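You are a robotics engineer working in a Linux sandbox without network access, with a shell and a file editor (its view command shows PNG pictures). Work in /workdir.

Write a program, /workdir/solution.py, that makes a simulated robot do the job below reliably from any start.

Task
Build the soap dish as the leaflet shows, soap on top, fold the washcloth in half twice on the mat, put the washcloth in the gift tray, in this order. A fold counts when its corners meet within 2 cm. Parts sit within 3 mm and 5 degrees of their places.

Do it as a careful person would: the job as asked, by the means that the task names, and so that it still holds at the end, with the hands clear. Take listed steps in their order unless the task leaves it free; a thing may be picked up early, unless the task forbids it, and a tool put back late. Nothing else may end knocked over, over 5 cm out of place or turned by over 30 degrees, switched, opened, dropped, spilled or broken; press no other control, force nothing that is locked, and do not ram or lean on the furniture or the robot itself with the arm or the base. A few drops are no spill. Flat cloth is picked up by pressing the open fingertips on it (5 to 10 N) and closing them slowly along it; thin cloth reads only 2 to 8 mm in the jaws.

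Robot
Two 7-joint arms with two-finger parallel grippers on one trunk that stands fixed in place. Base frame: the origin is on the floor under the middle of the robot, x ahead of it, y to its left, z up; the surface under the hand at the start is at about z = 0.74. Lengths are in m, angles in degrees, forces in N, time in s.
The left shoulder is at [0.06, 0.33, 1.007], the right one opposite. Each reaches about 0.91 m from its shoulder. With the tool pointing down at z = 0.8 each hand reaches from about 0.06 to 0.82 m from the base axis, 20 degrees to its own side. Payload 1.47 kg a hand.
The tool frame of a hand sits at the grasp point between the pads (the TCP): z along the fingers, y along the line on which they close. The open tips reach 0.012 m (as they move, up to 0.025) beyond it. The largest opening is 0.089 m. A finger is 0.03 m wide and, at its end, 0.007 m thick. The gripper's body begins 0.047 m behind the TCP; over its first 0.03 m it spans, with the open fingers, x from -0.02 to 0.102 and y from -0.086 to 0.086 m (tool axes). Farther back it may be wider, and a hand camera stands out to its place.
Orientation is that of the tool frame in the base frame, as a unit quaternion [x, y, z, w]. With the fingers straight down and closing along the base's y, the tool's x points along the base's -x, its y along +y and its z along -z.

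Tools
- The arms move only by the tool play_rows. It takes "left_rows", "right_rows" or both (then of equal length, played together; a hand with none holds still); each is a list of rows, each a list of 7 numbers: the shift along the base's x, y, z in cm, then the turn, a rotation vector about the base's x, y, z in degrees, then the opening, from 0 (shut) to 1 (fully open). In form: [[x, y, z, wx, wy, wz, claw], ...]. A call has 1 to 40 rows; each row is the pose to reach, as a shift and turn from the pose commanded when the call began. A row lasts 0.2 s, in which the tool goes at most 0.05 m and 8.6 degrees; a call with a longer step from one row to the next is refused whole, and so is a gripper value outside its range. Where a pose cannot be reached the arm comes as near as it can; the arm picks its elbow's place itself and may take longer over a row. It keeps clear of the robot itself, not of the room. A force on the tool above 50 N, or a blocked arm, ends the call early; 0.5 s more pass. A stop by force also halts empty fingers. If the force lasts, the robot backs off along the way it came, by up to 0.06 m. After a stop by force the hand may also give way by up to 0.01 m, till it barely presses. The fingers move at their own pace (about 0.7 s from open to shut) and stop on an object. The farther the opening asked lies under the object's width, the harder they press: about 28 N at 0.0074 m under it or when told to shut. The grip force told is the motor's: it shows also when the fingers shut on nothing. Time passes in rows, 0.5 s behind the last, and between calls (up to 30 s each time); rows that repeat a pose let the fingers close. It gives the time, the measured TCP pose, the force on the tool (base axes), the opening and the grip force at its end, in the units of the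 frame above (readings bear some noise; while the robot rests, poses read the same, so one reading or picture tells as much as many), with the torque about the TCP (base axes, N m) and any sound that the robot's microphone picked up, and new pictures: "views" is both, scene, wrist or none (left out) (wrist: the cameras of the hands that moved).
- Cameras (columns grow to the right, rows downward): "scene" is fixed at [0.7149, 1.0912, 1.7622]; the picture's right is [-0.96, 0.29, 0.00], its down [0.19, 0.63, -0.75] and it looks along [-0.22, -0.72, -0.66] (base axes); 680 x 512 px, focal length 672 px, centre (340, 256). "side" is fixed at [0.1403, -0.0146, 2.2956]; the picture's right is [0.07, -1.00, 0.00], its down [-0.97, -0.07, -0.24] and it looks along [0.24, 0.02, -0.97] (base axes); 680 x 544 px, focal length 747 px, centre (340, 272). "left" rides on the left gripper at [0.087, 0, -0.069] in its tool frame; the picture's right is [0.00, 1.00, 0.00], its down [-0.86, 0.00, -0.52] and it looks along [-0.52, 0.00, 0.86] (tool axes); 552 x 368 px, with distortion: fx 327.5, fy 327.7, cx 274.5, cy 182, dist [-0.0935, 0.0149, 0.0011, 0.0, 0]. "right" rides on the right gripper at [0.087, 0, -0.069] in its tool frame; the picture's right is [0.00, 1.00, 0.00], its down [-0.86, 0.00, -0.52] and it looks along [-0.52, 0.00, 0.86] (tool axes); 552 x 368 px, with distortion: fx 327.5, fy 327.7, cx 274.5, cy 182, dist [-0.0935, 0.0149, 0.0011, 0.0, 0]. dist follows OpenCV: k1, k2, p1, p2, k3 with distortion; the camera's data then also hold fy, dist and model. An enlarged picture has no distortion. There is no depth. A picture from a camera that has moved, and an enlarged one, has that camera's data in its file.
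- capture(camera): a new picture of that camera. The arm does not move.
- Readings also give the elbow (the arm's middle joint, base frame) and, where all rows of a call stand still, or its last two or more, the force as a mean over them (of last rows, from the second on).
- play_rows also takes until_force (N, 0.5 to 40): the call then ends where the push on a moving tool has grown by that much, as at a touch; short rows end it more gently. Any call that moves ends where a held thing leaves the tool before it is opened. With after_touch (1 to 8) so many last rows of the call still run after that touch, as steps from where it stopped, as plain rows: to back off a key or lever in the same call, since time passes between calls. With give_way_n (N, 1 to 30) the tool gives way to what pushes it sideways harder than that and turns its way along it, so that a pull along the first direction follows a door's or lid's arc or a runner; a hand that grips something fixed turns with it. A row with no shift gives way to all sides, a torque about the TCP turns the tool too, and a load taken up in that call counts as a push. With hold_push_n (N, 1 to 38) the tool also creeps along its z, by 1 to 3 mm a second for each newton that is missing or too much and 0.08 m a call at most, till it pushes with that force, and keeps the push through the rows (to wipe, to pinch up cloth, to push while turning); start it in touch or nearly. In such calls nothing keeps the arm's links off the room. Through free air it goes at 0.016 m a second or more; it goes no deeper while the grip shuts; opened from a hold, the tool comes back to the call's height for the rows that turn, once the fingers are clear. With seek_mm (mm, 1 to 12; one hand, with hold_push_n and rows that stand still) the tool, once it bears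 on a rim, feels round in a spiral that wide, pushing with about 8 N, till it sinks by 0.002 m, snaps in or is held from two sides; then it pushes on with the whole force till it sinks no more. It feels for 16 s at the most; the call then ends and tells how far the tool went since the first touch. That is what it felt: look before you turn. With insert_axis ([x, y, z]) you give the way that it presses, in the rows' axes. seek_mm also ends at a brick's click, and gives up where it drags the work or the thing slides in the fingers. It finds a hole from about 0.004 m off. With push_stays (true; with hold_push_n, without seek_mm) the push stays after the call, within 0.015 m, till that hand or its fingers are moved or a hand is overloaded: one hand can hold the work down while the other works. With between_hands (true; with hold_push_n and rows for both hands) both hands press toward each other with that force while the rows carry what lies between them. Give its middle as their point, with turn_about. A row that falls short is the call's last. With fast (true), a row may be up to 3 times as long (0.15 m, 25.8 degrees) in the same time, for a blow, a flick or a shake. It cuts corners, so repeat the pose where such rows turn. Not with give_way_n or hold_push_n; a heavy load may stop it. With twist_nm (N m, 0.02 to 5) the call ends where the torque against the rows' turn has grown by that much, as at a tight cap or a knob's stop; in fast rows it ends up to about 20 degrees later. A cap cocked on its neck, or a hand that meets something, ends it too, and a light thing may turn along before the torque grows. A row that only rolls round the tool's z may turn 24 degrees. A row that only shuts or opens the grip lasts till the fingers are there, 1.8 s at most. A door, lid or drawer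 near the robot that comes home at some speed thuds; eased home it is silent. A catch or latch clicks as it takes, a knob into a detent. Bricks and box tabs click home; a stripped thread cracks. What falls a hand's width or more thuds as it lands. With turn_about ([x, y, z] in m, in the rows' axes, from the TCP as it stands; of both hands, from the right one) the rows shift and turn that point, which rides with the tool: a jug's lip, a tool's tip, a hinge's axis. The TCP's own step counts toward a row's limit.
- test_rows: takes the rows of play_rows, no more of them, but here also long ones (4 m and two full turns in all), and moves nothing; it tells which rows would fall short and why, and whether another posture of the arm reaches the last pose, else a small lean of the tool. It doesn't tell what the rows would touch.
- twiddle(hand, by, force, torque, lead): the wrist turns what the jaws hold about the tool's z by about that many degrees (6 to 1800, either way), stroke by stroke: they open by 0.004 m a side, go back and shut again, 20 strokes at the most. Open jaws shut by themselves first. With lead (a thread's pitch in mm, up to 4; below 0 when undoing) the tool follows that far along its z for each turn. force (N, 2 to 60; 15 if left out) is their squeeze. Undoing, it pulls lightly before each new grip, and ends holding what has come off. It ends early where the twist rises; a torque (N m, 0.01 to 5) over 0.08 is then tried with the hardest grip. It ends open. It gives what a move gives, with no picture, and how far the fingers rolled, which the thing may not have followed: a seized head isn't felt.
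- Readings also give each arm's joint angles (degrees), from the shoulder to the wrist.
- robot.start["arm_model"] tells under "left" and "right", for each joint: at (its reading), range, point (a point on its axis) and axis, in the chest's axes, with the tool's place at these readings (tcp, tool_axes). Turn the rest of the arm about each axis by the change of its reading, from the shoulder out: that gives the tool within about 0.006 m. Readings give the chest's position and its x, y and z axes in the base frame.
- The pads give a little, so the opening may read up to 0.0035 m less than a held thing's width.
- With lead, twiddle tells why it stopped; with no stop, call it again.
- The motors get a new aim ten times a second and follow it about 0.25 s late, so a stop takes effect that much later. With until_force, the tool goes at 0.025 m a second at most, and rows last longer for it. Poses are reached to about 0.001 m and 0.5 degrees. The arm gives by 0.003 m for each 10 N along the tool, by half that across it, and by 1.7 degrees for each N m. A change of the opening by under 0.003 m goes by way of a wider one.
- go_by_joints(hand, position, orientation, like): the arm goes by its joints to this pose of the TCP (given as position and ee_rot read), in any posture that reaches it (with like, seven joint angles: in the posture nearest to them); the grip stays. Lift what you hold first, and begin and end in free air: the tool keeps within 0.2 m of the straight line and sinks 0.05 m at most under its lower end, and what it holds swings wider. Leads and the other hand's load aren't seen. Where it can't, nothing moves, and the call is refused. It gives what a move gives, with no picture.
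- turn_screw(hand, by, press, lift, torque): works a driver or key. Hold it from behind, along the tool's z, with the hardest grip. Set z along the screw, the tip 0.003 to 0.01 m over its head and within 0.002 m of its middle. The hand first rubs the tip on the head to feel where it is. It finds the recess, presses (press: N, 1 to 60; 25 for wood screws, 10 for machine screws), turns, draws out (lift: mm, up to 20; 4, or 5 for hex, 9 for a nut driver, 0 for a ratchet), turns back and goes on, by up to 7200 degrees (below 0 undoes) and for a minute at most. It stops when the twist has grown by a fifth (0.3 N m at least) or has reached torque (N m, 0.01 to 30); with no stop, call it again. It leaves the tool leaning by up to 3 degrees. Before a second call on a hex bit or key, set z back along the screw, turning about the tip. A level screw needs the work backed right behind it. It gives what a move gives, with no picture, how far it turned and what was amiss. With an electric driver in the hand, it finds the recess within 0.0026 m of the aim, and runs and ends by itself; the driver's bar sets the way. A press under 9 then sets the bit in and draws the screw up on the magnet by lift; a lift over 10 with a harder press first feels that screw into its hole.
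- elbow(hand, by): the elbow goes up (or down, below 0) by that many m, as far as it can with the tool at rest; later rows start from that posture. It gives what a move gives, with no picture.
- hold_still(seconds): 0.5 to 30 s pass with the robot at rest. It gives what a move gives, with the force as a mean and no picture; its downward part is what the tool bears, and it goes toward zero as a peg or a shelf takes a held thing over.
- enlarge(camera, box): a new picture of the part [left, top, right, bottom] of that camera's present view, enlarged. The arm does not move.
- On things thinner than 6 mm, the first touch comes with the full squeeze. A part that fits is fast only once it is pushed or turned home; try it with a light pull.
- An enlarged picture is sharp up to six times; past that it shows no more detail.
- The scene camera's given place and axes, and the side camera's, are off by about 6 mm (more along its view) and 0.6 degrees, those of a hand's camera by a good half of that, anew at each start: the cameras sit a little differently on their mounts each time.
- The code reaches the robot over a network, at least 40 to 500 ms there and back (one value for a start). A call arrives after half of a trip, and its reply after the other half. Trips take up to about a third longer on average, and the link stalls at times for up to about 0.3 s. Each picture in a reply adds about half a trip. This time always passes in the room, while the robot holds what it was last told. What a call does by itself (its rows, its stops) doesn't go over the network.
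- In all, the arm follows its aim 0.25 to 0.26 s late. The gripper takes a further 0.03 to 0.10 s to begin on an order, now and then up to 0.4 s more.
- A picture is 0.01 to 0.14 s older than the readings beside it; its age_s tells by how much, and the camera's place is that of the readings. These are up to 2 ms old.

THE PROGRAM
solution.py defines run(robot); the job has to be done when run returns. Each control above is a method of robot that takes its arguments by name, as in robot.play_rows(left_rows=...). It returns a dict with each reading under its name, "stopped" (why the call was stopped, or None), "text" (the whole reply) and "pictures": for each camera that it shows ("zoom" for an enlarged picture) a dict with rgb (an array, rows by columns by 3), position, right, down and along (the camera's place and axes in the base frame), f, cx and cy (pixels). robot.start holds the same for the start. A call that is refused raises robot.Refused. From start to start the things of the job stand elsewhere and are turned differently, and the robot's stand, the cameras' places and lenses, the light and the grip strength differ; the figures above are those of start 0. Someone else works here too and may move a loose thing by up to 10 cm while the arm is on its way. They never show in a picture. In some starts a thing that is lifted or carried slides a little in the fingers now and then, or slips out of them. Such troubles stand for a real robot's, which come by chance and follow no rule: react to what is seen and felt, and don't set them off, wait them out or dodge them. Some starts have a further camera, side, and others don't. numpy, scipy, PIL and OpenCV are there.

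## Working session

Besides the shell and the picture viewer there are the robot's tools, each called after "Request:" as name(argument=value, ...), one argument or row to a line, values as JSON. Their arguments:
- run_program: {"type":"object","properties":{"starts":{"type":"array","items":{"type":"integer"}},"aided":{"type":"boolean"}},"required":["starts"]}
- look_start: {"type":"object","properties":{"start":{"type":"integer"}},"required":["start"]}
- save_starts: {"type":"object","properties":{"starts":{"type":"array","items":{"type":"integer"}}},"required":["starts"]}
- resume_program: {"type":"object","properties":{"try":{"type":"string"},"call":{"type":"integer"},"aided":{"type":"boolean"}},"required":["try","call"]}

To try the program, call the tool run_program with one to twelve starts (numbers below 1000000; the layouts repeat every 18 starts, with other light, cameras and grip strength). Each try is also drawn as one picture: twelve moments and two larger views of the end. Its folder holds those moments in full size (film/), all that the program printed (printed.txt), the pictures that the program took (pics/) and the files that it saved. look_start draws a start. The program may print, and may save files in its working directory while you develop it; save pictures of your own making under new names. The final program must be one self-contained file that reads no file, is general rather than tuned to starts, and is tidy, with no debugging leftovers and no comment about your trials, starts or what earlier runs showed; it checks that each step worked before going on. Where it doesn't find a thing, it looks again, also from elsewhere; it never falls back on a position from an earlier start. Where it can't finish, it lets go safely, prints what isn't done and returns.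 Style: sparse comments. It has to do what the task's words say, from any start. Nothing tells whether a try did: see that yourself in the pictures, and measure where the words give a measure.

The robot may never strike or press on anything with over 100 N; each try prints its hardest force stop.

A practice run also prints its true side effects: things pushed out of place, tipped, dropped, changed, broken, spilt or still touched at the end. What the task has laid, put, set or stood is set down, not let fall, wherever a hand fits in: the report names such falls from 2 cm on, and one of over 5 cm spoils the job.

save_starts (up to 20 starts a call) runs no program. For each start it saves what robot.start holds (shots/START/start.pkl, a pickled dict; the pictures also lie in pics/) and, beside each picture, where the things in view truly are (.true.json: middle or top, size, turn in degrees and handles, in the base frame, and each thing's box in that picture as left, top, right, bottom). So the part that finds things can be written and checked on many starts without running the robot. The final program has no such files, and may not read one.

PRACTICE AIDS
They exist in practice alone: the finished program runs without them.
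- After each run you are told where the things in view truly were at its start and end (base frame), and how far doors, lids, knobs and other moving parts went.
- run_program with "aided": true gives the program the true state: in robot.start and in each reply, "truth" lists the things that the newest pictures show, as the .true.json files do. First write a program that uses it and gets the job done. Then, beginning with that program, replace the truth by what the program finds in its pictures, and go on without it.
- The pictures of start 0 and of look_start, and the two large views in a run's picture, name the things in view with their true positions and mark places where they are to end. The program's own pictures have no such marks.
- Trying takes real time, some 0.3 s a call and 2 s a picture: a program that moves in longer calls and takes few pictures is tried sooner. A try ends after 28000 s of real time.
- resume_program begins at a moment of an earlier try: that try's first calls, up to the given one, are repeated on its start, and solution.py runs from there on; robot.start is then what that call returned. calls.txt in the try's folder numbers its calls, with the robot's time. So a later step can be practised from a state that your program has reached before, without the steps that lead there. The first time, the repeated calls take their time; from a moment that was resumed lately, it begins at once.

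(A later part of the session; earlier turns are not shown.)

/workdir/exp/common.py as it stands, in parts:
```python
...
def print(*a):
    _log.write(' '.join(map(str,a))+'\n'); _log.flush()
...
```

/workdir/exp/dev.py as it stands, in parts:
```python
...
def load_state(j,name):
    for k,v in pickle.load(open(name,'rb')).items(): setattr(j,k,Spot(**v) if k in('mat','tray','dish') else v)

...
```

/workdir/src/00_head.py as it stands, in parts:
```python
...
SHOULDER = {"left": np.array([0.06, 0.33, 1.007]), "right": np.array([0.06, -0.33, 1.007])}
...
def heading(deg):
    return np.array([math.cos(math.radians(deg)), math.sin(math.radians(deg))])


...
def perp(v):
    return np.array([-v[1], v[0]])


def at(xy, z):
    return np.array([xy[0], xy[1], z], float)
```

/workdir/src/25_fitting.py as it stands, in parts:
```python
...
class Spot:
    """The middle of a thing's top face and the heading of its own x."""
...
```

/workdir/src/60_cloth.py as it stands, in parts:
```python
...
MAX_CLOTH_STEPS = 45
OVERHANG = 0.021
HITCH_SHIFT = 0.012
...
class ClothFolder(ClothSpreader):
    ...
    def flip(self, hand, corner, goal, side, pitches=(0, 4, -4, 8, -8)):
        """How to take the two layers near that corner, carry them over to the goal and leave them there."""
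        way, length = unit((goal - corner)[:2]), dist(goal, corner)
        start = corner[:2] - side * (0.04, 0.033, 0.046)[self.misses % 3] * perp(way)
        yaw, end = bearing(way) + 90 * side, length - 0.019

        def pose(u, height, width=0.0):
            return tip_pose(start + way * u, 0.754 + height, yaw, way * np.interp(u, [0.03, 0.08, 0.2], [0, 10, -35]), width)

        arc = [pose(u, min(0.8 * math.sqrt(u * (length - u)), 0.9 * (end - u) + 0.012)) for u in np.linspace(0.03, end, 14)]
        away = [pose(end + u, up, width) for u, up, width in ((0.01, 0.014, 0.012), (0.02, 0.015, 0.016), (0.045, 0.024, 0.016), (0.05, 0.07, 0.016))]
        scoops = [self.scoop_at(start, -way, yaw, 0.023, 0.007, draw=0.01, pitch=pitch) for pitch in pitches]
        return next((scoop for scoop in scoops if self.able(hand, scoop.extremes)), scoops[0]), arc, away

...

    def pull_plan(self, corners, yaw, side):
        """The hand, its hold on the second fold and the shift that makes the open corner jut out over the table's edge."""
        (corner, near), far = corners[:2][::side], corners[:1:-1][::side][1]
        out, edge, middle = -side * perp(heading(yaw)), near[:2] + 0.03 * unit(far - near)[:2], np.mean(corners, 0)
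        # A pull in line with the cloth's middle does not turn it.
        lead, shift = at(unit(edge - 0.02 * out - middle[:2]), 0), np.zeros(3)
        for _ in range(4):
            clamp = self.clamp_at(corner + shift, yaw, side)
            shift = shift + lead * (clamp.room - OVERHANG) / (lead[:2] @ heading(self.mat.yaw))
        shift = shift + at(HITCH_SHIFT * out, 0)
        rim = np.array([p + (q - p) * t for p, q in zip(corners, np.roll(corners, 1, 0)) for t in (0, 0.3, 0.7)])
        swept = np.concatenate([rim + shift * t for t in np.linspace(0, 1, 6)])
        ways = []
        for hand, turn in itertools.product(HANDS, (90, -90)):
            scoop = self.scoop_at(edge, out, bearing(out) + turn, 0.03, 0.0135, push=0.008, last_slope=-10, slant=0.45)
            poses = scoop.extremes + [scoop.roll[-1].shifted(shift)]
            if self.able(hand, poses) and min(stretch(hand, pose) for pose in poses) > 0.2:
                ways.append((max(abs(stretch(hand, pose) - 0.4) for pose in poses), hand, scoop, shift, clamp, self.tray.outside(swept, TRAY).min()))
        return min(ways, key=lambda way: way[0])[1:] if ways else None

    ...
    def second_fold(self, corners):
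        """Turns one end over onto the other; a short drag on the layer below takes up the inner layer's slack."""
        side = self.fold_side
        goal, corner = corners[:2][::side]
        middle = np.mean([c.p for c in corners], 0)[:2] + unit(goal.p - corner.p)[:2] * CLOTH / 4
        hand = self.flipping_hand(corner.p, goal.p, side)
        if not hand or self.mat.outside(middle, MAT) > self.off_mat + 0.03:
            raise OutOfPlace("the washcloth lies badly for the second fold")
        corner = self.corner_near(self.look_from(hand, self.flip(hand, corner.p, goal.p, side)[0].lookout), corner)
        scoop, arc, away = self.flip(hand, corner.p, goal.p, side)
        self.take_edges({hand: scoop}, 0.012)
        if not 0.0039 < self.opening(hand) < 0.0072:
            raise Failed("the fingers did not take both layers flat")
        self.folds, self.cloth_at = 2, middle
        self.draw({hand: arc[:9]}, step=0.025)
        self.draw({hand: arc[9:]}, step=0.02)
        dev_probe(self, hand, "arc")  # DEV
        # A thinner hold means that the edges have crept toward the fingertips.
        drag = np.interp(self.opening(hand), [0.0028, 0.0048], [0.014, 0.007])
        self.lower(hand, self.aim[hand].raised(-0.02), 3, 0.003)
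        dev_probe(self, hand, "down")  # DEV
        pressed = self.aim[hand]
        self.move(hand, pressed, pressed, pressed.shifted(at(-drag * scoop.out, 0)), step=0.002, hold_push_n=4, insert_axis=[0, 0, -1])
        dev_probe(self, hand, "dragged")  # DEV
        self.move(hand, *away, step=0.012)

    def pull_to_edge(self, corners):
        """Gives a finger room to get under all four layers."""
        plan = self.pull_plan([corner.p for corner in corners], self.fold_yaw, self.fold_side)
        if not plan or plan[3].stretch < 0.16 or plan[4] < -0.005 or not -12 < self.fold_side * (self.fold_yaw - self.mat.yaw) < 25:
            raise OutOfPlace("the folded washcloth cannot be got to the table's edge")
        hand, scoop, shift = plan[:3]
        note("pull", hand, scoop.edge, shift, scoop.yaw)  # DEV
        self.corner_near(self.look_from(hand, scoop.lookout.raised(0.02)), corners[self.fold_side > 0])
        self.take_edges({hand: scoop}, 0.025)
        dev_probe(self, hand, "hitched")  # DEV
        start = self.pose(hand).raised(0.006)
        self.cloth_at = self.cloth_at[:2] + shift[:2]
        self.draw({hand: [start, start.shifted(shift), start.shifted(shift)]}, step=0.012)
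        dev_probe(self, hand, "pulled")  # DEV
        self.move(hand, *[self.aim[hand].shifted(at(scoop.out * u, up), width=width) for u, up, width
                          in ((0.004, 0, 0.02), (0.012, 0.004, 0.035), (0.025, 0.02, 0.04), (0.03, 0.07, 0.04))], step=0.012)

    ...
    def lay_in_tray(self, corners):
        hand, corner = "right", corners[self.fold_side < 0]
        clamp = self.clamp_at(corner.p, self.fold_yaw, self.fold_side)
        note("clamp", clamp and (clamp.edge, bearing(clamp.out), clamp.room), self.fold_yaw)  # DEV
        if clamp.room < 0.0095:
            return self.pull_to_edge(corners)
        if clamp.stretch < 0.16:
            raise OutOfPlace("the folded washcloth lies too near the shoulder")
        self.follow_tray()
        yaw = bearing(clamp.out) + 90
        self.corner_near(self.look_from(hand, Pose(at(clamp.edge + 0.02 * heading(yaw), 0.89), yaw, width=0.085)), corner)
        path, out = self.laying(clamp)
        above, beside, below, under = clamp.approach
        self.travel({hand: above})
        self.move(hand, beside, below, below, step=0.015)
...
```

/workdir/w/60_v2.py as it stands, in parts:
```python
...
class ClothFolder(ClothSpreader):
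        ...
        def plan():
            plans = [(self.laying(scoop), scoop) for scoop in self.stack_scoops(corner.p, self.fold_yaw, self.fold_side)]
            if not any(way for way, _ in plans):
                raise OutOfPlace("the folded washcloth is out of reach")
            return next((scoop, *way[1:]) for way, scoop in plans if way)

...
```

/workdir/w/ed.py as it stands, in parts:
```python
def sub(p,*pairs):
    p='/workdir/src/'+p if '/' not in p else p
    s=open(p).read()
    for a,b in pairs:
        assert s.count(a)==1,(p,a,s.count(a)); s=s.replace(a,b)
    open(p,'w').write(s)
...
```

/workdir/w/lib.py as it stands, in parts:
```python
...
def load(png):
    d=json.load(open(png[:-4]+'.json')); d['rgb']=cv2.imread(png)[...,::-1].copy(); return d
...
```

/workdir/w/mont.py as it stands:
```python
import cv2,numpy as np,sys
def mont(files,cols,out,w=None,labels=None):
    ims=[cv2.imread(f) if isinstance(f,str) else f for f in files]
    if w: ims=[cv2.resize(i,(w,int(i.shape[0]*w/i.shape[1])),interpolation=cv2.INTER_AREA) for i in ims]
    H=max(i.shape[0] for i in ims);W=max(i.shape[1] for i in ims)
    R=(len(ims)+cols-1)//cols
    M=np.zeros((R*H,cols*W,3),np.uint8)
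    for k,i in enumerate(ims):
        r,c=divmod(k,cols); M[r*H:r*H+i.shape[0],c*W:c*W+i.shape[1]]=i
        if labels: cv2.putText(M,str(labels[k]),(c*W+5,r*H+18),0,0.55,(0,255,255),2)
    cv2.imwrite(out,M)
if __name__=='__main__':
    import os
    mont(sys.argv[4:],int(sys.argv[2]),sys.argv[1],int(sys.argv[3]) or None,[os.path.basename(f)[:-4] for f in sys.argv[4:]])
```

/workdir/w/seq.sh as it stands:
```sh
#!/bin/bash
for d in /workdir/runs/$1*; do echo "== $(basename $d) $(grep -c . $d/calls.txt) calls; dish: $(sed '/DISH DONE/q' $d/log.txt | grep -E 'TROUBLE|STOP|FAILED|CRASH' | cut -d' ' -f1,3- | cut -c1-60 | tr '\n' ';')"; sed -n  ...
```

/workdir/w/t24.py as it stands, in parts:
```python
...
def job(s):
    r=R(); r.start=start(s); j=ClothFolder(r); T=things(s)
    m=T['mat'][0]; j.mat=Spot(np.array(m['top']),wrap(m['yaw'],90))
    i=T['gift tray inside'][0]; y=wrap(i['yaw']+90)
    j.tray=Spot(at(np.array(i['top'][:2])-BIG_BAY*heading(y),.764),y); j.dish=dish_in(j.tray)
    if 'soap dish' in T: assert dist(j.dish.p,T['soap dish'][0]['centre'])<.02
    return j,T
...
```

```bash
cd /workdir; grep -n -E "place|REOPEN|STATE|pull |clamp |TROUBLE| cloth " runs/081_start68/log.txt | cut -c1-260 | tail -32; cat w/t24.py; cat exp/r1.py; bash w/seq.sh 081
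```

```text
181:#269 t630 TROUBLE the fingers missed the washcloth's edge
183:#276 t643 cloth 0.474 <590.4,-175.1,745.0 y-61.3 s0.00> [0.2709 0.2952] [<619.1,-316.1,745.0 y-69.4 s1.00> <659.2,11.9,745.0 y56.3 s0.76> <399.7,-130.5,745.0 y168.0 s0.87> <412.3,-158.0,745.0 y-130.2 s0.48> <494.8,-246.9,745.0 y-164.0 s1.00>] 
185:#276 t643 STATE 0 False 
186:#276 t643 REOPEN 0 the washcloth does not have its due shape
192:#282 t663 TROUBLE the washcloth slipped out of the fingers
193:#289 t676 cloth 0.504 <536.2,-129.5,745.0 y-8.9 s0.00> [0.2499 0.3225] [<623.6,-307.6,745.0 y-68.8 s0.99> <681.5,5.8,745.0 y26.3 s0.24> <411.4,-109.4,745.0 y163.5 s1.00> <428.5,-150.3,745.0 y-135.1 s0.47> <495.8,-239.7,745.0 y-163.1 s1.00>] 
195:#289 t676 STATE 0 False 
196:#289 t676 REOPEN 0 the washcloth does not have its due shape
204:#299 t695 TROUBLE the fingers missed the washcloth's edge
206:#307 t709 cloth 0.494 <536.6,-131.6,745.0 y-8.5 s0.00> [0.247 0.3171] [<621.8,-305.6,745.0 y-70.0 s1.00> <677.5,4.9,745.0 y33.6 s0.27> <412.5,-110.3,745.0 y160.2 s0.93> <430.4,-152.9,745.0 y-134.7 s0.46> <497.3,-240.9,745.0 y-162.1 s1.00>] 
208:#307 t709 STATE 0 False 
209:#307 t709 REOPEN 0 the washcloth does not have its due shape
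212:#322 t756 cloth 0.693 <479.8,-90.2,745.0 y55.8 s0.00> [0.2928 0.3084] [<526.8,-296.5,745.0 y-74.2 s0.97> <556.4,-237.9,745.0 y2.6 s0.62> <576.4,-14.7,745.0 y19.7 s0.65> <438.2,115.7,745.0 y94.9 s0.99> <322.1,-79.5,745.0 y-178.3 s0.68> <370.7,-193.2,745.0 y
214:#322 t756 STATE 0 False 
215:#322 t756 REOPEN 0 the washcloth does not have its due shape
224:#345 t812 cloth 0.922 <525.7,-103.5,745.0 y-13.3 s0.00> [0.2952 0.2984] [<634.7,-283.1,745.0 y-59.8 s0.96> <632.9,23.2,745.0 y57.1 s0.47> <424.4,74.1,745.0 y117.6 s1.00> <349.7,-214.8,745.0 y-148.5 s1.00>] 
226:#345 t812 STATE 0 False 
227:#345 t812 REOPEN 0 the washcloth does not have its due shape
237:#367 t865 cloth 0.984 <490.0,-140.5,745.0 y-88.2 s0.00> [0.2983 0.3037] [<642.9,-285.7,745.0 y-52.4 s1.00> <633.9,9.7,745.0 y46.4 s0.99> <342.6,4.1,745.0 y135.4 s1.00> <351.1,-294.1,745.0 y-130.5 s0.95>] 
240:#367 t865 STATE 0 True 
242:#367 t865 place <462.6,-239.9,742.0 y-9.8 s0.00> -1 0.1402
249:#379 t917 cloth 0.502 <463.2,-239.9,749.0 y-9.6 s0.00> [0.1575 0.3029] [<516.0,-400.6,749.0 y-55.2 s1.00> <566.2,-105.8,749.0 y35.1 s0.97> <419.1,-78.5,749.0 y121.8 s1.00> <368.0,-377.5,749.0 y-140.9 s0.95>] 
252:#379 t917 STATE 1 True top-bottom (-4,-0) (-1,1)
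261:#394 t948 cloth 0.261 <447.7,-314.1,756.0 y-5.1 s0.00> [0.1526 0.16] [<517.1,-396.0,756.0 y-48.1 s1.00> <531.0,-251.1,756.0 y32.8 s0.89> <386.9,-227.9,756.0 y118.2 s0.92> <365.5,-386.6,756.0 y-140.2 s1.00>] 
264:#394 t948 STATE 2 True order [3, 0, 1, 2] along [0, 13, 12, -2] across [0, -2, -3, 2] z [5, 8, 17, 23] xy 16 xyz 22
266:#394 t948 clamp [[0.3678 -0.3617] 174.9 -0.07736] -5.133
267:#394 t948 pull right [0.4165 -0.2326 0.742] [-0.0976 0.1872 0] 174.9
275:#408 t978 cloth 0.242 <342.4,-138.6,756.0 y-9.9 s0.00> [0.1484 0.1553] [<402.0,-227.8,756.0 y-55.1 s1.00> <424.9,-85.0,756.0 y30.7 s0.96> <289.9,-50.2,756.0 y114.7 s0.78> <264.5,-198.7,756.0 y-145.4 s0.89>] 
278:#408 t978 STATE 2 True order [3, 0, 1, 2] along [0, 18, 20, 8] across [0, -8, -13, -13] z [-20, -14, -5, 6] xy 23 xyz 30
280:#408 t978 clamp [[0.2688 -0.1741] 170.1 0.02024] -9.947
284:#423 t1024 cloth 0.26 <426.2,-693.0,756.0 y-85.1 s0.00> [0.1521 0.1621] [<512.3,-761.5,756.0 y-41.0 s0.91> <491.0,-613.6,756.0 y50.3 s1.00> <339.3,-627.6,756.0 y145.5 s0.86> <361.7,-775.2,756.0 y-127.7 s1.00>] 
287:#423 t1024 STATE 2 True order [3, 0, 1, 2] along [0, 16, 22, 12] across [0, 4, 2, 1] z [7, 7, 15, 25] xy 22 xyz 24
"""offline check of folding_place / laying for all layouts"""
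exec(open('/workdir/w/lib.py').read())
import time
class R: pass
def job(s):
    r=R(); r.start=start(s); j=ClothFolder(r); T=things(s)
    m=T['mat'][0]; j.mat=Spot(np.array(m['top']),wrap(m['yaw'],90))
    i=T['gift tray inside'][0]; y=wrap(i['yaw']+90)
    j.tray=Spot(at(np.array(i['top'][:2])-BIG_BAY*heading(y),.764),y); j.dish=dish_in(j.tray)
    if 'soap dish' in T: assert dist(j.dish.p,T['soap dish'][0]['centre'])<.02
    return j,T
if __name__=='__main__':
  for s in map(int,sys.argv[1:] or range(18)):
    j,T=job(s); t0=time.time()
    print(s,'mat',np.round(j.mat.p[:2],2),round(j.mat.yaw),'tray',np.round(j.tray.p[:2]-j.mat.p[:2],2),round(j.tray.yaw),end=' ')
    try: place,side=j.folding_place()
    except Failed as e: print(e); continue
    j.fold_side=side
    st,goal=(place.point(0.006 - CLOTH / 4, end * (CLOTH / 2 + 0.004)) for end in (-side, side))
    q=np.array([place.point(a*CLOTH/4,b*CLOTH/2*side) for a in (-1,1) for b in (0,1)]); q2=np.array([place.point(a*CLOTH/4,-CLOTH/2*side) for a in (-1,1)])
    quarter = [place.point(*xy) for xy in np.roll(rectangle((CLOTH / 2, CLOTH / 2), (0, side * CLOTH / 4)), -1, 0)]
    hand,scoop,shift,cl,gap=j.pull_plan(quarter,place.yaw,side); j.fold_yaw=place.yaw
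    path,out=j.laying(cl)
    print('place',np.round(j.mat.local(place.p),2),round(place.yaw-j.mat.yaw),side,'off',np.round(j.mat.outside(np.r_[q,q2],MAT)*1000).astype(int),j.flipping_hand(st,goal,side),'pull',hand,round(wrap(scoop.yaw)),np.round(shift[:2],2),'clamp',np.round(cl.edge,2),round(bearing(cl.out)),round(cl.stretch,2),'lay',round(bearing(out)),round(time.time()-t0,1))
def run(robot):
    j=ClothFolder(robot); JOB[0]=j; V=variant(); load_state(j,'/workdir/runs/'+V['st']+'.pkl'); note('DISH DONE')
    globals().update(V.get('g',{}))
    for t in robot.start.get('truth',[]): TRUTH[t['name']]=t
    if j.folds==2 and not hasattr(j,'order'): j.order=np.argsort(layers()[:,2])
    def stop(o): raise Failed('reopen')
    if not V.get('reopen'): j.open_further=stop
    globals().update(MAX_CLOTH_STEPS=V.get('steps',3))
    guarded(lambda: (j.fold_cloth(),note('ALL DONE')))
== 081_start57 382 calls; dish: #24 STOP stopped in row 9 (right hand): the held thing left ;#24 TROUBLE a part slipped out of the fingers;#25 STOP stopped in row 1 (right hand): the held thing left ;#44 TROUBLE something is in the fingers' way;#70 TROUBLE a slat does not sit in its pocket;
|0.37 |0.76 pair t0.122 |0.98 S0T |0.48 S1T [#299 REOPEN 1 the washcloth's corners do not meet] pair t0.123 |0.98 S0T |0.49 S1T |0.25 S2T:17 pull |0.25 S2T:19 |0.25 S2T:16 #377 t823 ALL DONE 
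== 081_start61 429 calls; dish: #47 TROUBLE a slat does not sit in its pocket;#73 STOP stopped in row 14 (right hand): the held thing left;#73 TROUBLE a part slipped out of the fingers;
|0.37 pair MISS |0.38 |0.46 pair t0.114 |0.75 pair t0.119 |1.01 S0T |0.50 S1T |0.26 S2T:18 pull posture |0.26 S2T:27 [#287 REOPEN 2 the washcloth's corners do not meet] |0.43 pair t0.149 |0.91 pair t0.136 posture |0.99 pair t0.134 |0.99 S0T |0.50 S1T |0.26 S2T:18 pull |0.26 S2T:19 |0.25 S2T:21 #424 t929 ALL DONE 
== 081_start63 287 calls; dish: #32 TROUBLE the grip missed;
|0.34 [#179 STOP stopped in row 20 (left hand): the held thing] SLIP |0.52 pair t0.100 |0.93 pair t0.137 |1.01 S0T |0.51 S1T posture |0.25 S2T:9 pull |0.25 S2T:11 |0.24 S2T:13 #282 t602 ALL DONE 
== 081_start64 235 calls; dish: 
|0.34 pair t0.135 |1.00 S0T |0.49 S1T |0.26 S2T:16 pull |0.25 S2T:20 |0.25 S2T:20 #230 t559 ALL DONE 
== 081_start65 250 calls; dish: 
|0.31 |0.82 pair t0.120 |0.81 pair t0.146 |0.98 S0T |0.49 S1T |0.25 S2T:15 pull |0.24 S2T:20 |0.25 S2T:19 #245 t515 ALL DONE 
== 081_start68 431 calls; dish: 
|0.35 pair t0.131 |0.43 pair t0.124 |0.98 S0T |0.49 S1T |0.25 S2T:15 [#226 REOPEN 2 the folded washcloth cannot be got to the t] |0.29 pair t0.150 |0.45 MISS |0.47 pair [#282 STOP stopped in row 3 (right hand): the held thing] SLIP |0.50 pair MISS |0.49 |0.69 pair t0.148 |0.92 pair t0.142 |0.98 S0T |0.50 S1T |0.26 S2T:16 pull |0.24 S2T:23 |0.26 S2T:22 posture #426 t1031 ALL DONE 
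== 081_start69 314 calls; dish: #49 TROUBLE the grip missed;
|0.36 |0.66 pair t0.146 |1.00 S0T |0.50 S1T ONE |0.49 S1T |0.25 S2T:8 pull |0.24 S2T:14 |0.24 S2T:14 #309 t641 ALL DONE 
== 081_start71 322 calls; dish: #53 TROUBLE the grip missed;
|0.31 [#183 STOP stopped in row 12 (left hand): the held thing] SLIP |0.51 pair NOPINCH |0.54 pair t0.136 |0.98 S0T |0.49 S1T ONE |0.49 S1T ONE |0.48 S1T ONE |0.48 S1T |0.25 S2T:17 pull |0.25 S2T:18 |0.25 S2T:17 #317 t636 ALL DONE 
```

```bash
cd /workdir; for d in runs/080* runs/081*; do awk -v s=${d: -2} '/STATE 2/{match($0,/along.*/); r=substr($0,RSTART)} / pull /{p=1; pl=$4" "$8" "$9} / clamp /{if(p==1 && r){print s, r, "room", int($(NF-1)*1000), "yaw", int($NF), pl}; p=0}' $d/log.txt; done | tr -d ','; grep -n -E "^#2(0[0-9]|1[0-9]|2[0-6]) .*(place|REOPEN|STATE|pull |clamp |TROUBLE| cloth )" runs/081_start68/log.txt | cut -c1-260
```

```text
36 along [0 9 13 4] across [0 -6 -4 -1] z [-6 6 14 19] xy 13 xyz 25 room 11 yaw 5 right [-0.09794 0.1121
36 along [0 10 13 2] across [0 -4 -2 0] z [-1 7 15 20] xy 13 xyz 21 room 7 yaw 11 right [-0.005098 0.005264
36 along [0 11 13 1] across [0 -3 -2 0] z [-1 7 16 20] xy 13 xyz 21 room 6 yaw 16 right [-0.009514 0.008197
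36 along [0 14 13 2] across [0 -5 -11 -12] z [-10 -5 5 12] xy 17 xyz 25 room 20 yaw 0 right [-0.09652 0.1239
37 along [0 10 16 8] across [0 -5 -3 -2] z [-4 6 12 24] xy 16 xyz 29 room 12 yaw 7 left [-0.1027 0.1228
38 along [0 5 4 -11] across [0 -1 -6 -9] z [2 8 13 20] xy 17 xyz 23 room 6 yaw 5 right [-0.09426 0.1103
38 along [0 5 5 -16] across [0 -2 -8 -11] z [2 7 12 18] xy 23 xyz 26 room 7 yaw 10 right [-0.01025 0.01073
38 along [0 4 5 -25] across [0 -3 -10 -19] z [2 8 13 14] xy 33 xyz 34 room 7 yaw 15 right [-0.009016 0.008575
38 along [0 15 14 4] across [0 -5 -7 -8] z [-7 3 8 18] xy 16 xyz 27 room 15 yaw 5 right [-0.1002 0.1205
41 along [0 8 10 4] across [0 -3 -3 -3] z [1 6 18 24] xy 10 xyz 24 room 9 yaw 5 left [-0.04684 0.05442
41 along [0 8 10 1] across [0 -2 -3 -3] z [1 6 18 24] xy 10 xyz 23 room 8 yaw 11 left [-0.007137 0.007364
41 along [0 9 11 0] across [0 -2 -2 -2] z [2 7 18 24] xy 11 xyz 22 room 5 yaw 17 left [-0.008161 0.007253
41 along [0 12 14 7] across [0 -5 -2 -1] z [-6 6 12 28] xy 14 xyz 35 room 11 yaw 7 left [-0.05317 0.06002
41 along [0 12 13 4] across [0 -4 -2 -2] z [-6 6 12 28] xy 13 xyz 34 room 10 yaw 11 left [-0.005546 0.005362
41 along [0 15 17 7] across [0 -2 1 1] z [-1 6 12 28] xy 17 xyz 30 room 5 yaw 16 left [-0.006126 0.005276
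41 along [0 10 13 2] across [0 -6 1 -3] z [-9 0 8 19] xy 13 xyz 28 room 16 yaw 0 left [-0.0498 0.05976
42 along [0 8 10 -1] across [0 -5 -8 -5] z [-5 7 13 23] xy 13 xyz 29 room 17 yaw -7 left [-0.04237 0.07866
44 along [0 21 13 4] across [0 22 -3 0] z [-8 9 8 20] xy 30 xyz 35 room 12 yaw 1 right [-0.09372 0.1278
48 along [0 4 0 -16] across [0 -2 -6 -2] z [-2 3 11 24] xy 20 xyz 31 room 11 yaw 0 left [-0.05587 0.08823
48 along [0 4 0 -20] across [0 0 -4 -2] z [2 7 14 24] xy 24 xyz 30 room 6 yaw 5 left [-0.005021 0.00692
48 along [0 5 0 -24] across [0 -1 -4 -2] z [3 8 15 24] xy 28 xyz 33 room -3 yaw 16 left [-0.01009 0.01181
48 along [0 9 3 -17] across [0 -3 -7 -5] z [3 11 15 27] xy 26 xyz 31 room 4 yaw 4 left [-0.05455 0.09588
48 along [0 8 3 -21] across [0 -4 -8 -7] z [3 11 15 26] xy 29 xyz 33 room 3 yaw 12 left [-0.01263 0.01696
48 along [0 9 7 -8] across [0 -5 -9 -5] z [1 7 16 27] xy 17 xyz 28 room 13 yaw -2 left [-0.05605 0.09388
52 along [0 9 7 -2] across [0 -2 -2 4] z [5 12 22 32] xy 12 xyz 27 room -79 yaw -7 right [-0.1005 0.2055
52 along [0 12 10 3] across [0 -1 -3 3] z [2 9 18 28] xy 12 xyz 26 room 7 yaw -2 right [-0.09501 0.1739
52 along [0 13 11 4] across [0 -3 -3 2] z [0 7 18 28] xy 13 xyz 28 room 11 yaw 2 right [-0.009943 0.01493
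52 along [0 12 11 2] across [0 -1 -3 2] z [1 8 18 28] xy 12 xyz 27 room 10 yaw 6 right [-0.005103 0.006312
52 along [0 12 11 0] across [0 -1 -2 1] z [2 9 18 28] xy 12 xyz 26 room 6 yaw 11 right [-0.006681 0.006963
52 along [0 13 12 0] across [0 -2 -3 0] z [2 9 18 28] xy 13 xyz 26 room 4 yaw 16 right [-0.01027 0.008714
52 along [0 10 12 -1] across [0 -3 -5 1] z [0 9 14 21] xy 15 xyz 21 room 13 yaw -4 right [-0.09577 0.178
57 along [0 5 4 -8] across [0 -10 -17 -17] z [-8 -5 9 17] xy 19 xyz 32 room 20 yaw -1 right [-0.1007 0.1495
61 along [0 13 12 -5] across [0 0 -6 0] z [5 7 18 22] xy 18 xyz 23 room -147 yaw -2 right [-0.1677 0.2593
61 along [0 13 16 -1] across [0 -5 -10 -7] z [-7 -1 9 16] xy 19 xyz 25 room 22 yaw -3 left [-0.1666 0.2813
63 along [0 6 6 -5] across [0 -5 -6 -5] z [-2 7 14 25] xy 11 xyz 28 room 14 yaw -3 left [-0.08739 0.1684
64 along [0 14 16 1] across [0 -9 -12 -12] z [-14 -8 2 13] xy 20 xyz 30 room 23 yaw 0 right [-0.09932 0.1349
65 along [0 6 6 -7] across [0 -12 -15 -18] z [-19 -15 -7 8] xy 20 xyz 33 room 22 yaw -3 right [-0.1026 0.1311
68 along [0 18 20 8] across [0 -8 -13 -13] z [-20 -14 -5 6] xy 23 xyz 30 room 20 yaw -9 right [-0.0976 0.1872
69 along [0 8 9 2] across [0 -7 -11 -9] z [-10 0 7 14] xy 14 xyz 26 room 21 yaw -2 right [-0.1038 -0.1204
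71 along [0 4 -2 -11] across [0 -4 -15 -13] z [1 6 11 21] xy 18 xyz 26 room 16 yaw -6 left [-0.08265 0.1467
136:#211 t490 cloth 0.497 <465.0,-239.3,749.0 y-9.9 s0.00> [0.1577 0.2995] [<516.8,-400.2,749.0 y-58.8 s0.96> <568.4,-108.0,749.0 y33.7 s0.97> <422.8,-79.7,749.0 y120.0 s1.00> <372.2,-374.8,749.0 y-141.7 s1.00>] 
139:#211 t490 STATE 1 True top-bottom (-2,-3) (-1,-1)
148:#226 t521 cloth 0.256 <450.4,-313.9,756.0 y84.9 s0.00> [0.1536 0.154] [<520.1,-395.3,756.0 y-51.3 s1.00> <526.9,-250.6,756.0 y38.4 s0.67> <385.6,-230.8,756.0 y121.0 s1.00> <367.2,-382.4,756.0 y-140.3 s1.00>] 
151:#226 t521 STATE 2 True order [0, 1, 2, 3] along [0, 0, 1, -14] across [0, -1, -6, -1] z [5, 11, 17, 28] xy 15 xyz 27
153:#226 t521 clamp [[0.3694 -0.3575] 174.9 -0.079] -5.122
154:#226 t521 REOPEN 2 the folded washcloth cannot be got to the table's edge
```

```bash
cd /workdir; cat > w/t30.py <<'E'
exec(open('/workdir/w/t24.py').read().split("if __name__")[0])
j,T=job(14); load_state(j,'/workdir/runs/081_start68/state226.pkl')
for cs,yaw in (([(367.2,-382.4),(385.6,-230.8),(526.9,-250.6),(520.1,-395.3)],-5.122),([(365.5,-386.6),(386.9,-227.9),(531.0,-251.1),(517.1,-396)],-5.133)):
    c=[np.array([*q,756])/1000 for q in cs]; c=[c[1],c[0],c[3],c[2]]
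    p=j.pull_plan(c,yaw,j.fold_side); print(j.fold_side,j.mat.yaw,p and (p[0],p[2],p[3].stretch,p[4]))
print(j.tray.p,j.tray.yaw)
E
python3 w/t30.py; sed -n 1,186p src/10_motion.py
```

```text
# ---------------------------------------------------------------- motion

def tip_length(width):
    """How far the fingertips reach beyond the TCP at this opening."""
    return math.sqrt(0.055 ** 2 - (width / 2 - 0.0082) ** 2) - 0.030


@dataclass
class Pose:
    """A TCP pose. At yaw 0 the camera is on the robot's side; lean tips the fingers that way, in degrees."""
    p: np.ndarray
    yaw: float
    lean: tuple = (0.0, 0.0)
    width: float = None

    @property
    def rot(self):
        swing = Rotation.from_rotvec([self.lean[1], -self.lean[0], 0], degrees=True)
        return swing * Rotation.from_euler("z", self.yaw, degrees=True) * TOOL_DOWN

    @property
    def axes(self):
        return self.rot.as_matrix()

    def shifted(self, d, **changes):
        return replace(self, p=self.p + np.asarray(d, float), **changes)

    def raised(self, dz, **changes):
        return self.shifted(UP * dz, **changes)

    def level(self, z, **changes):
        return replace(self, p=at(self.p, z), **changes)

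    @staticmethod
    def of(p, rot):
        z = rot.apply(UP)
        lean = unit(z[:2]) * math.degrees(math.acos(np.clip(-z[2], -1, 1)))
        swing = Rotation.from_rotvec([lean[1], -lean[0], 0], degrees=True)
        return Pose(np.array(p, float), bearing(-(swing.inv() * rot).apply([1, 0, 0])), tuple(lean))


def azimuth(hand, p):
    return bearing(np.asarray(p)[:2] - SHOULDER[hand][:2])


def wrist_turn(hand, pose):
    """0 to 360; the last joint's stops lie near both ends."""
    return (pose.yaw - azimuth(hand, pose.p)) % 360


def stretch(hand, pose):
    """Distance from shoulder to wrist; the arm is straight at 0.649."""
    z = pose.axes[:, 2]
    flange = pose.p - 0.247 * z - SHOULDER[hand]
    return float(np.linalg.norm(flange - 0.076 * unit(flange - z * (flange @ z))))


def within_reach(hand, pose, toward=None, most=40):
    """The pose leaned outward (or along toward) just enough to be reached, with its fingertips in place."""
    out = unit(pose.p[:2] - SHOULDER[hand][:2])
    if toward is not None:
        out = unit(toward) * np.sign(np.dot(toward, out))
    tip = pose.p + 0.025 * pose.axes[:, 2]
    for angle in range(0, most + 1, 2):
        leaned = replace(pose, lean=tuple(np.add(pose.lean, out * angle)))
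        leaned.p = tip - 0.025 * leaned.axes[:, 2]
        if stretch(hand, leaned) < 0.634:
            return leaned
    return None


class Arms:
    def __init__(self, robot):
        self.robot = robot
        self.last = robot.start
        self.width = {h: min(self.opening(h), MAX_OPEN) for h in HANDS}
        self.aim = {h: self.pose(h) for h in HANDS}

    def call(self, name, **args):
        try:
            reply = getattr(self.robot, name)(**args)
        except self.robot.Refused as why:
            raise Failed(f"the robot refused a move: {why}") from why
        if "left_position" in reply:
            self.last = reply
        return reply

    def pose(self, hand):
        pose = Pose.of(self.last[hand + "_position"], Rotation.from_quat(self.last[hand + "_ee_rot"]))
        return replace(pose, width=self.width[hand])

    def opening(self, hand):
        return self.last[hand + "_grip_width"]

    def force(self, hand):
        return np.array(self.last.get(hand + "_mean force", self.last[hand + "_force"]))

    def _unwound(self, hand, poses):
        """The present aim and the given poses, with yaws that do not turn over the last joint's stops."""
        now = replace(self.aim[hand], width=self.width[hand])
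        turn = 180 + SIDE[hand] * self.last[hand + "_joint angles"][6]
        offset = wrap(turn - wrist_turn(hand, now))
        path = [replace(now, yaw=turn - offset + azimuth(hand, now.p))]
        for pose in poses:
            step = wrap(pose.yaw - path[-1].yaw)
            turn = path[-1].yaw + step - azimuth(hand, pose.p) + offset
            if abs(step) > 25 and not 8 < turn < 352:
                step -= 360 * np.sign(turn - 180)
            path.append(replace(pose, yaw=path[-1].yaw + step,
                                width=path[-1].width if pose.width is None else pose.width))
        return path

    def _steps(self, paths, step, turn):
        """Cuts the paths into rows; hands that move together pass their waypoints together."""
        paths = {h: self._unwound(h, poses) for h, poses in paths.items()}
        out = {h: [] for h in paths}
        for i in range(1, len(next(iter(paths.values())))):
            n = 1
            for path in paths.values():
                a, b = path[i - 1], path[i]
                angle = abs(b.yaw - a.yaw) + dist(a.lean, b.lean)
                n = max(n, math.ceil(np.linalg.norm(b.p - a.p) / step), math.ceil(angle / turn))
            for h, path in paths.items():
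                a, b = path[i - 1], path[i]
                for t in np.arange(1, n + 1) / n:
                    out[h].append(Pose(a.p + t * (b.p - a.p), a.yaw + t * (b.yaw - a.yaw),
                                       tuple(np.add(a.lean, t * np.subtract(b.lean, a.lean))),
                                       a.width + t * (b.width - a.width)))
        return out

    def _rows(self, hand, poses):
        now = self.aim[hand]
        back = now.rot.inv()
        return [[*map(float, (q.p - now.p) * 100), *map(float, (q.rot * back).as_rotvec(degrees=True)),
                 float(np.clip(q.width / MAX_OPEN, 0, 1))] for q in poses]

    def play(self, steps, **options):
        count = len(next(iter(steps.values())))
        for part in np.array_split(np.arange(count), math.ceil(count / 40)):
            rows = {h + "_rows": self._rows(h, [poses[i] for i in part]) for h, poses in steps.items()}
            reply = self.call("play_rows", **rows, **options)
            for h, poses in steps.items():
                self.aim[h] = poses[part[-1]]
                self.width[h] = self.aim[h].width
                if reply["stopped"] or "hold_push_n" in options or not self.arrived(h):
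                    self.aim[h] = self.pose(h)
            if reply["stopped"]:
                break
        return reply

    def arrived(self, hand, goal=None, within=0.009):
        now, goal = self.pose(hand), goal or self.aim[hand]
        return np.linalg.norm(now.p - goal.p) < within and (now.rot * goal.rot.inv()).magnitude() < 6 * within

    def raise_elbow(self, hand):
        """Brings the elbow back up where it has swung to one side, sooner if that is outward."""
        pose = self.pose(hand)
        line = unit(pose.p - 0.247 * pose.axes[:, 2] - SHOULDER[hand])
        elbow, up = (unit(v - line * (v @ line)) for v in (self.last[hand + "_elbow"] - SHOULDER[hand], UP))
        outward = -SIDE[hand] * math.degrees(math.atan2(np.cross(up, elbow) @ line, elbow @ up))
        if not -25 < outward < 14:
            self.call("elbow", hand=hand, by=0.15)
            note("elbow", hand, outward, self.last[hand + "_joint angles"])  # DEV

    def move(self, hand, *poses, **options):
        return self.move_all({hand: poses}, **options)

    def move_all(self, paths, step=0.04, turn=7.5, **options):
        if not all(map(all, paths.values())):
            raise Failed("a place is out of reach")
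        return self.play(self._steps(paths, step, turn), **options)

    def grip(self, widths, rows=1, **options):
        return self.move_all({h: [replace(self.aim[h], width=w)] * rows for h, w in widths.items()}, **options)

    def settle(self, hand, goal, within=0.0004, tries=4):
        """Takes out the arm's play by small steps."""
        for _ in range(tries):
            now = self.pose(hand)
            if np.linalg.norm((goal.p - now.p) * [1, 1, 0.4]) < within and (goal.rot * now.rot.inv()).magnitude() < within * 15:
                break
            self.close_in(hand, goal)

    def close_in(self, hand, goal, **options):
        now, aim = self.pose(hand), self.aim[hand]
        return self.move(hand, Pose.of(aim.p + 0.85 * (goal.p - now.p), goal.rot * now.rot.inv() * aim.rot), **options)Traceback (most recent call last):
  File "/workdir/w/t30.py", line 2, in <module>
    j,T=job(14); load_state(j,'/workdir/runs/081_start68/state226.pkl')
                 ^^^^^^^^^^
NameError: name 'load_state' is not defined
```

```bash
cd /workdir; python3 - <<'E'
s=open('w/t30.py').read().replace("load_state(j,'/workdir/runs/081_start68/state226.pkl')","import pickle\nfor k,v in pickle.load(open('/workdir/runs/081_start68/state226.pkl','rb')).items(): setattr(j,k,Spot(**v) if k in('mat','tray','dish') else v)")
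open('w/t30.py','w').write(s)
E
python3 w/t30.py; cat w/lib.py | head -20; cat w/ed.py
```

```text
-1 0.2427252135900206 ('right', array([-0.09923133,  0.17687083,  0.        ]), 0.15506925765399093, np.float64(0.09015447515560905))
-1 0.2427252135900206 ('right', array([-0.09756136,  0.18698476,  0.        ]), 0.160996039890868, np.float64(0.08938505270379489))
[ 0.42137008 -0.65818827  0.7646293 ] 273.32277223487165
import glob,json,pickle,sys,os
for f in sorted(glob.glob('/workdir/src/*.py')): exec(compile(open(f).read(),f,'exec'))
note=lambda *a: None
sys.path.insert(0,'/workdir/w')
from mont import mont
def load(png):
    d=json.load(open(png[:-4]+'.json')); d['rgb']=cv2.imread(png)[...,::-1].copy(); return d
def things(s):
    th={}
    for f in sorted(glob.glob(f'/workdir/shots/{s}/pics/*.true.json')):
        for t in json.load(open(f))['things']:
            t=dict(t); t.pop('box',None); th[json.dumps(t)]=t
    out={}
    for t in th.values(): out.setdefault(t['name'],[]).append(t)
    return out
def start(s): return pickle.load(open(f'/workdir/shots/{s}/start.pkl','rb'))
def bgr(a): return np.ascontiguousarray(a[...,::-1])
def rtruth(run):
    th={}
    for f in sorted(glob.glob(run+'/r*.pkl')):
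def sub(p,*pairs):
    p='/workdir/src/'+p if '/' not in p else p
    s=open(p).read()
    for a,b in pairs:
        assert s.count(a)==1,(p,a,s.count(a)); s=s.replace(a,b)
    open(p,'w').write(s)
def cut(p,a,b,new):
    p='/workdir/src/'+p if '/' not in p else p
    s=open(p).read(); i=s.index(a); j=s.index(b,i) if b else len(s); open(p,'w').write(s[:i]+new+s[j:])
```

```bash
cd /workdir; python3 - <<'E'
exec(open('w/ed.py').read())
sub('60_cloth.py',
("OVERHANG = 0.021","OVERHANG = 0.0175"),
("length - 0.019","length - 0.02"),
("[0.014, 0.007])","[0.008, 0.004])"),
("def pull_plan(self, corners, yaw, side):","def pull_plan(self, corners, yaw, side, least_stretch=0.0):"),
("""            shift = shift + lead * (clamp.room - OVERHANG) / (lead[:2] @ heading(self.mat.yaw))
""","""            off_shoulder = at(perp(heading(self.mat.yaw)), 0) * np.sign(clamp.edge[1] - SHOULDER["right"][1])
            shift = shift + lead * (clamp.room - OVERHANG) / (lead[:2] @ heading(self.mat.yaw))
            shift = shift + off_shoulder * np.clip(least_stretch - clamp.stretch, 0, 0.012)
"""),
("corners], self.fold_yaw, self.fold_side)\n        if not plan or plan[3].stretch < 0.16","corners], self.fold_yaw, self.fold_side, 0.18)\n        if not plan or plan[3].stretch < 0.155"),
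("if clamp.stretch < 0.16:","if clamp.stretch < 0.15:"),
)
E
sed -i 's/j.fold_side); print/j.fold_side,0.18); print/' w/t30.py; python3 w/t30.py; python3 w/t24.py 2>&1 | cut -c1-230
```

```text
-1 0.2427252135900206 ('right', array([-0.09582386,  0.19510085,  0.        ]), 0.16158476226232238, np.float64(0.09015447515560905))
-1 0.2427252135900206 ('right', array([-0.094152  ,  0.20475403,  0.        ]), 0.16705462898285126, np.float64(0.08938505270379489))
[ 0.42137008 -0.65818827  0.7646293 ] 273.32277223487165
0 mat [ 0.56 -0.04] 0 tray [-0.01 -0.37] -15 place [-0.07  0.  ] 0 -1 off [ -30  -26 -171  -26  -26  -26] right pull right -180 [-0.09  0.13] clamp [ 0.32 -0.05] 180 0.29 lay 165 0.9
1 mat [ 0.61 -0.04] 0 tray [ 0.01 -0.27] 42 place [-0.07  0.04] 0 -1 off [ -30  -30 -135  -66   14   14] right pull left -180 [-0.09  0.13] clamp [ 0.37 -0.01] 180 0.34 lay -138 0.7
2 mat [ 0.56 -0.04] 0 tray [-0.03 -0.34] -176 place [-0.07  0.  ] 0 -1 off [ -30  -26 -171  -26  -26  -26] right pull right -180 [-0.09  0.13] clamp [ 0.32 -0.05] 180 0.29 lay 94 0.9
3 mat [ 0.66 -0.09] 0 tray [-0.04 -0.38] -107 place [-0.06  0.01] -5 -1 off [ -41  -28 -161  -30  -10  -23] right pull right 175 [-0.09  0.15] clamp [ 0.42 -0.06] 175 0.33 lay 163 1.0
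4 mat [0.56 0.01] 0 tray [ 0.   -0.36] 136 place [-0.07  0.  ] 0 -1 off [ -30  -26 -171  -26  -26  -26] right pull right -180 [-0.09  0.13] clamp [0.32 0.  ] 180 0.34 lay 136 0.9
5 mat [ 0.71 -0.04] 0 tray [-0.02 -0.35] 117 place [-0.12  0.01] 0 -1 off [  20   20 -130  -36   20  -16] right pull left -180 [-0.04  0.07] clamp [ 0.47 -0.1 ] 180 0.31 lay -153 13.1
6 mat [ 0.61 -0.09] 0 tray [-0.   -0.24] -18 place [-0.07  0.17] -10 -1 off [   8   -6  -18 -152  155  129] left pull left 170 [-0.07  0.15] clamp [0.37 0.11] 170 0.48 lay 72 17.0
7 mat [ 0.56 -0.14] 0 tray [-0.02 -0.24] 176 place [-0.01  0.07] -5 -1 off [ -91  -78 -111  -90   50   37] right pull right 175 [-0.14  0.22] clamp [0.32 0.03] 175 0.38 lay 86 4.4
8 mat [ 0.51 -0.04] 0 tray [-0.   -0.37] -57 place [-0.05  0.01] -10 -1 off [ -52  -26 -152  -25   -5  -31] right pull right 170 [-0.09  0.18] clamp [0.27 0.03] 170 0.4 lay 123 1.6
9 mat [0.56 0.06] 0 tray [ 0.   -0.34] -58 place [-0.06  0.02] -10 -1 off [ -42  -16 -162  -35    5  -21] left pull left 170 [-0.08  0.17] clamp [0.32 0.12] 170 0.49 lay 122 1.6
10 mat [0.51 0.01] 0 tray [-0.01 -0.36] 8 place [-0.07  0.  ] 0 -1 off [ -30  -26 -171  -26  -26  -26] right pull right -180 [-0.09  0.13] clamp [0.27 0.  ] 180 0.33 lay 98 0.7
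11 mat [ 0.66 -0.14] 0 tray [-0.05 -0.39] 93 place [-0.07  0.  ] 0 -1 off [ -30  -26 -171  -26  -26  -26] right pull right -180 [-0.09  0.13] clamp [ 0.42 -0.15] 180 0.24 lay -177 0.7
12 mat [ 0.61 -0.19] 0 tray [-0.02 -0.1 ] -122 place [-0.09  0.26] -10 -1 off [ 98  14  72 -75 245 219] left pull left 170 [-0.05  0.11] clamp [0.37 0.06] 170 0.44 lay 148 2.0
13 mat [ 0.51 -0.09] 0 tray [-0.01 -0.39] 74 place [-0.07  0.  ] 0 -1 off [ -30  -26 -171  -26  -26  -26] right pull right -180 [-0.09  0.13] clamp [ 0.27 -0.1 ] 180 0.23 lay 164 0.7
14 mat [ 0.51 -0.29] 0 tray [-0.09 -0.36] -87 place [-0.05  0.05] -10 -1 off [ -52  -26 -138  -65   35    9] right pull right 170 [-0.09  0.18] clamp [ 0.27 -0.18] 170 0.19 lay 93 9.8
15 mat [0.61 0.01] 0 tray [-0.01 -0.35] 14 place [-0.07  0.  ] 0 1 off [ -30  -26 -171  -26  -26  -26] left pull right 0 [-0.09 -0.13] clamp [0.37 0.02] 180 0.24 lay 104 3.0
16 mat [ 0.51 -0.09] 0 tray [-0.   -0.24] -82 place [-0.05  0.11] -10 -1 off [ -52  -26  -78 -125   95   69] left pull right 170 [-0.09  0.18] clamp [0.27 0.08] 170 0.45 lay 98 1.7
17 mat [0.56 0.01] 0 tray [ 0.03 -0.28] -13 place [-0.05  0.06] -10 -1 off [ -52  -26 -128  -75   45   19] left pull left 170 [-0.09  0.18] clamp [0.32 0.13] 170 0.5 lay 77 9.4
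```

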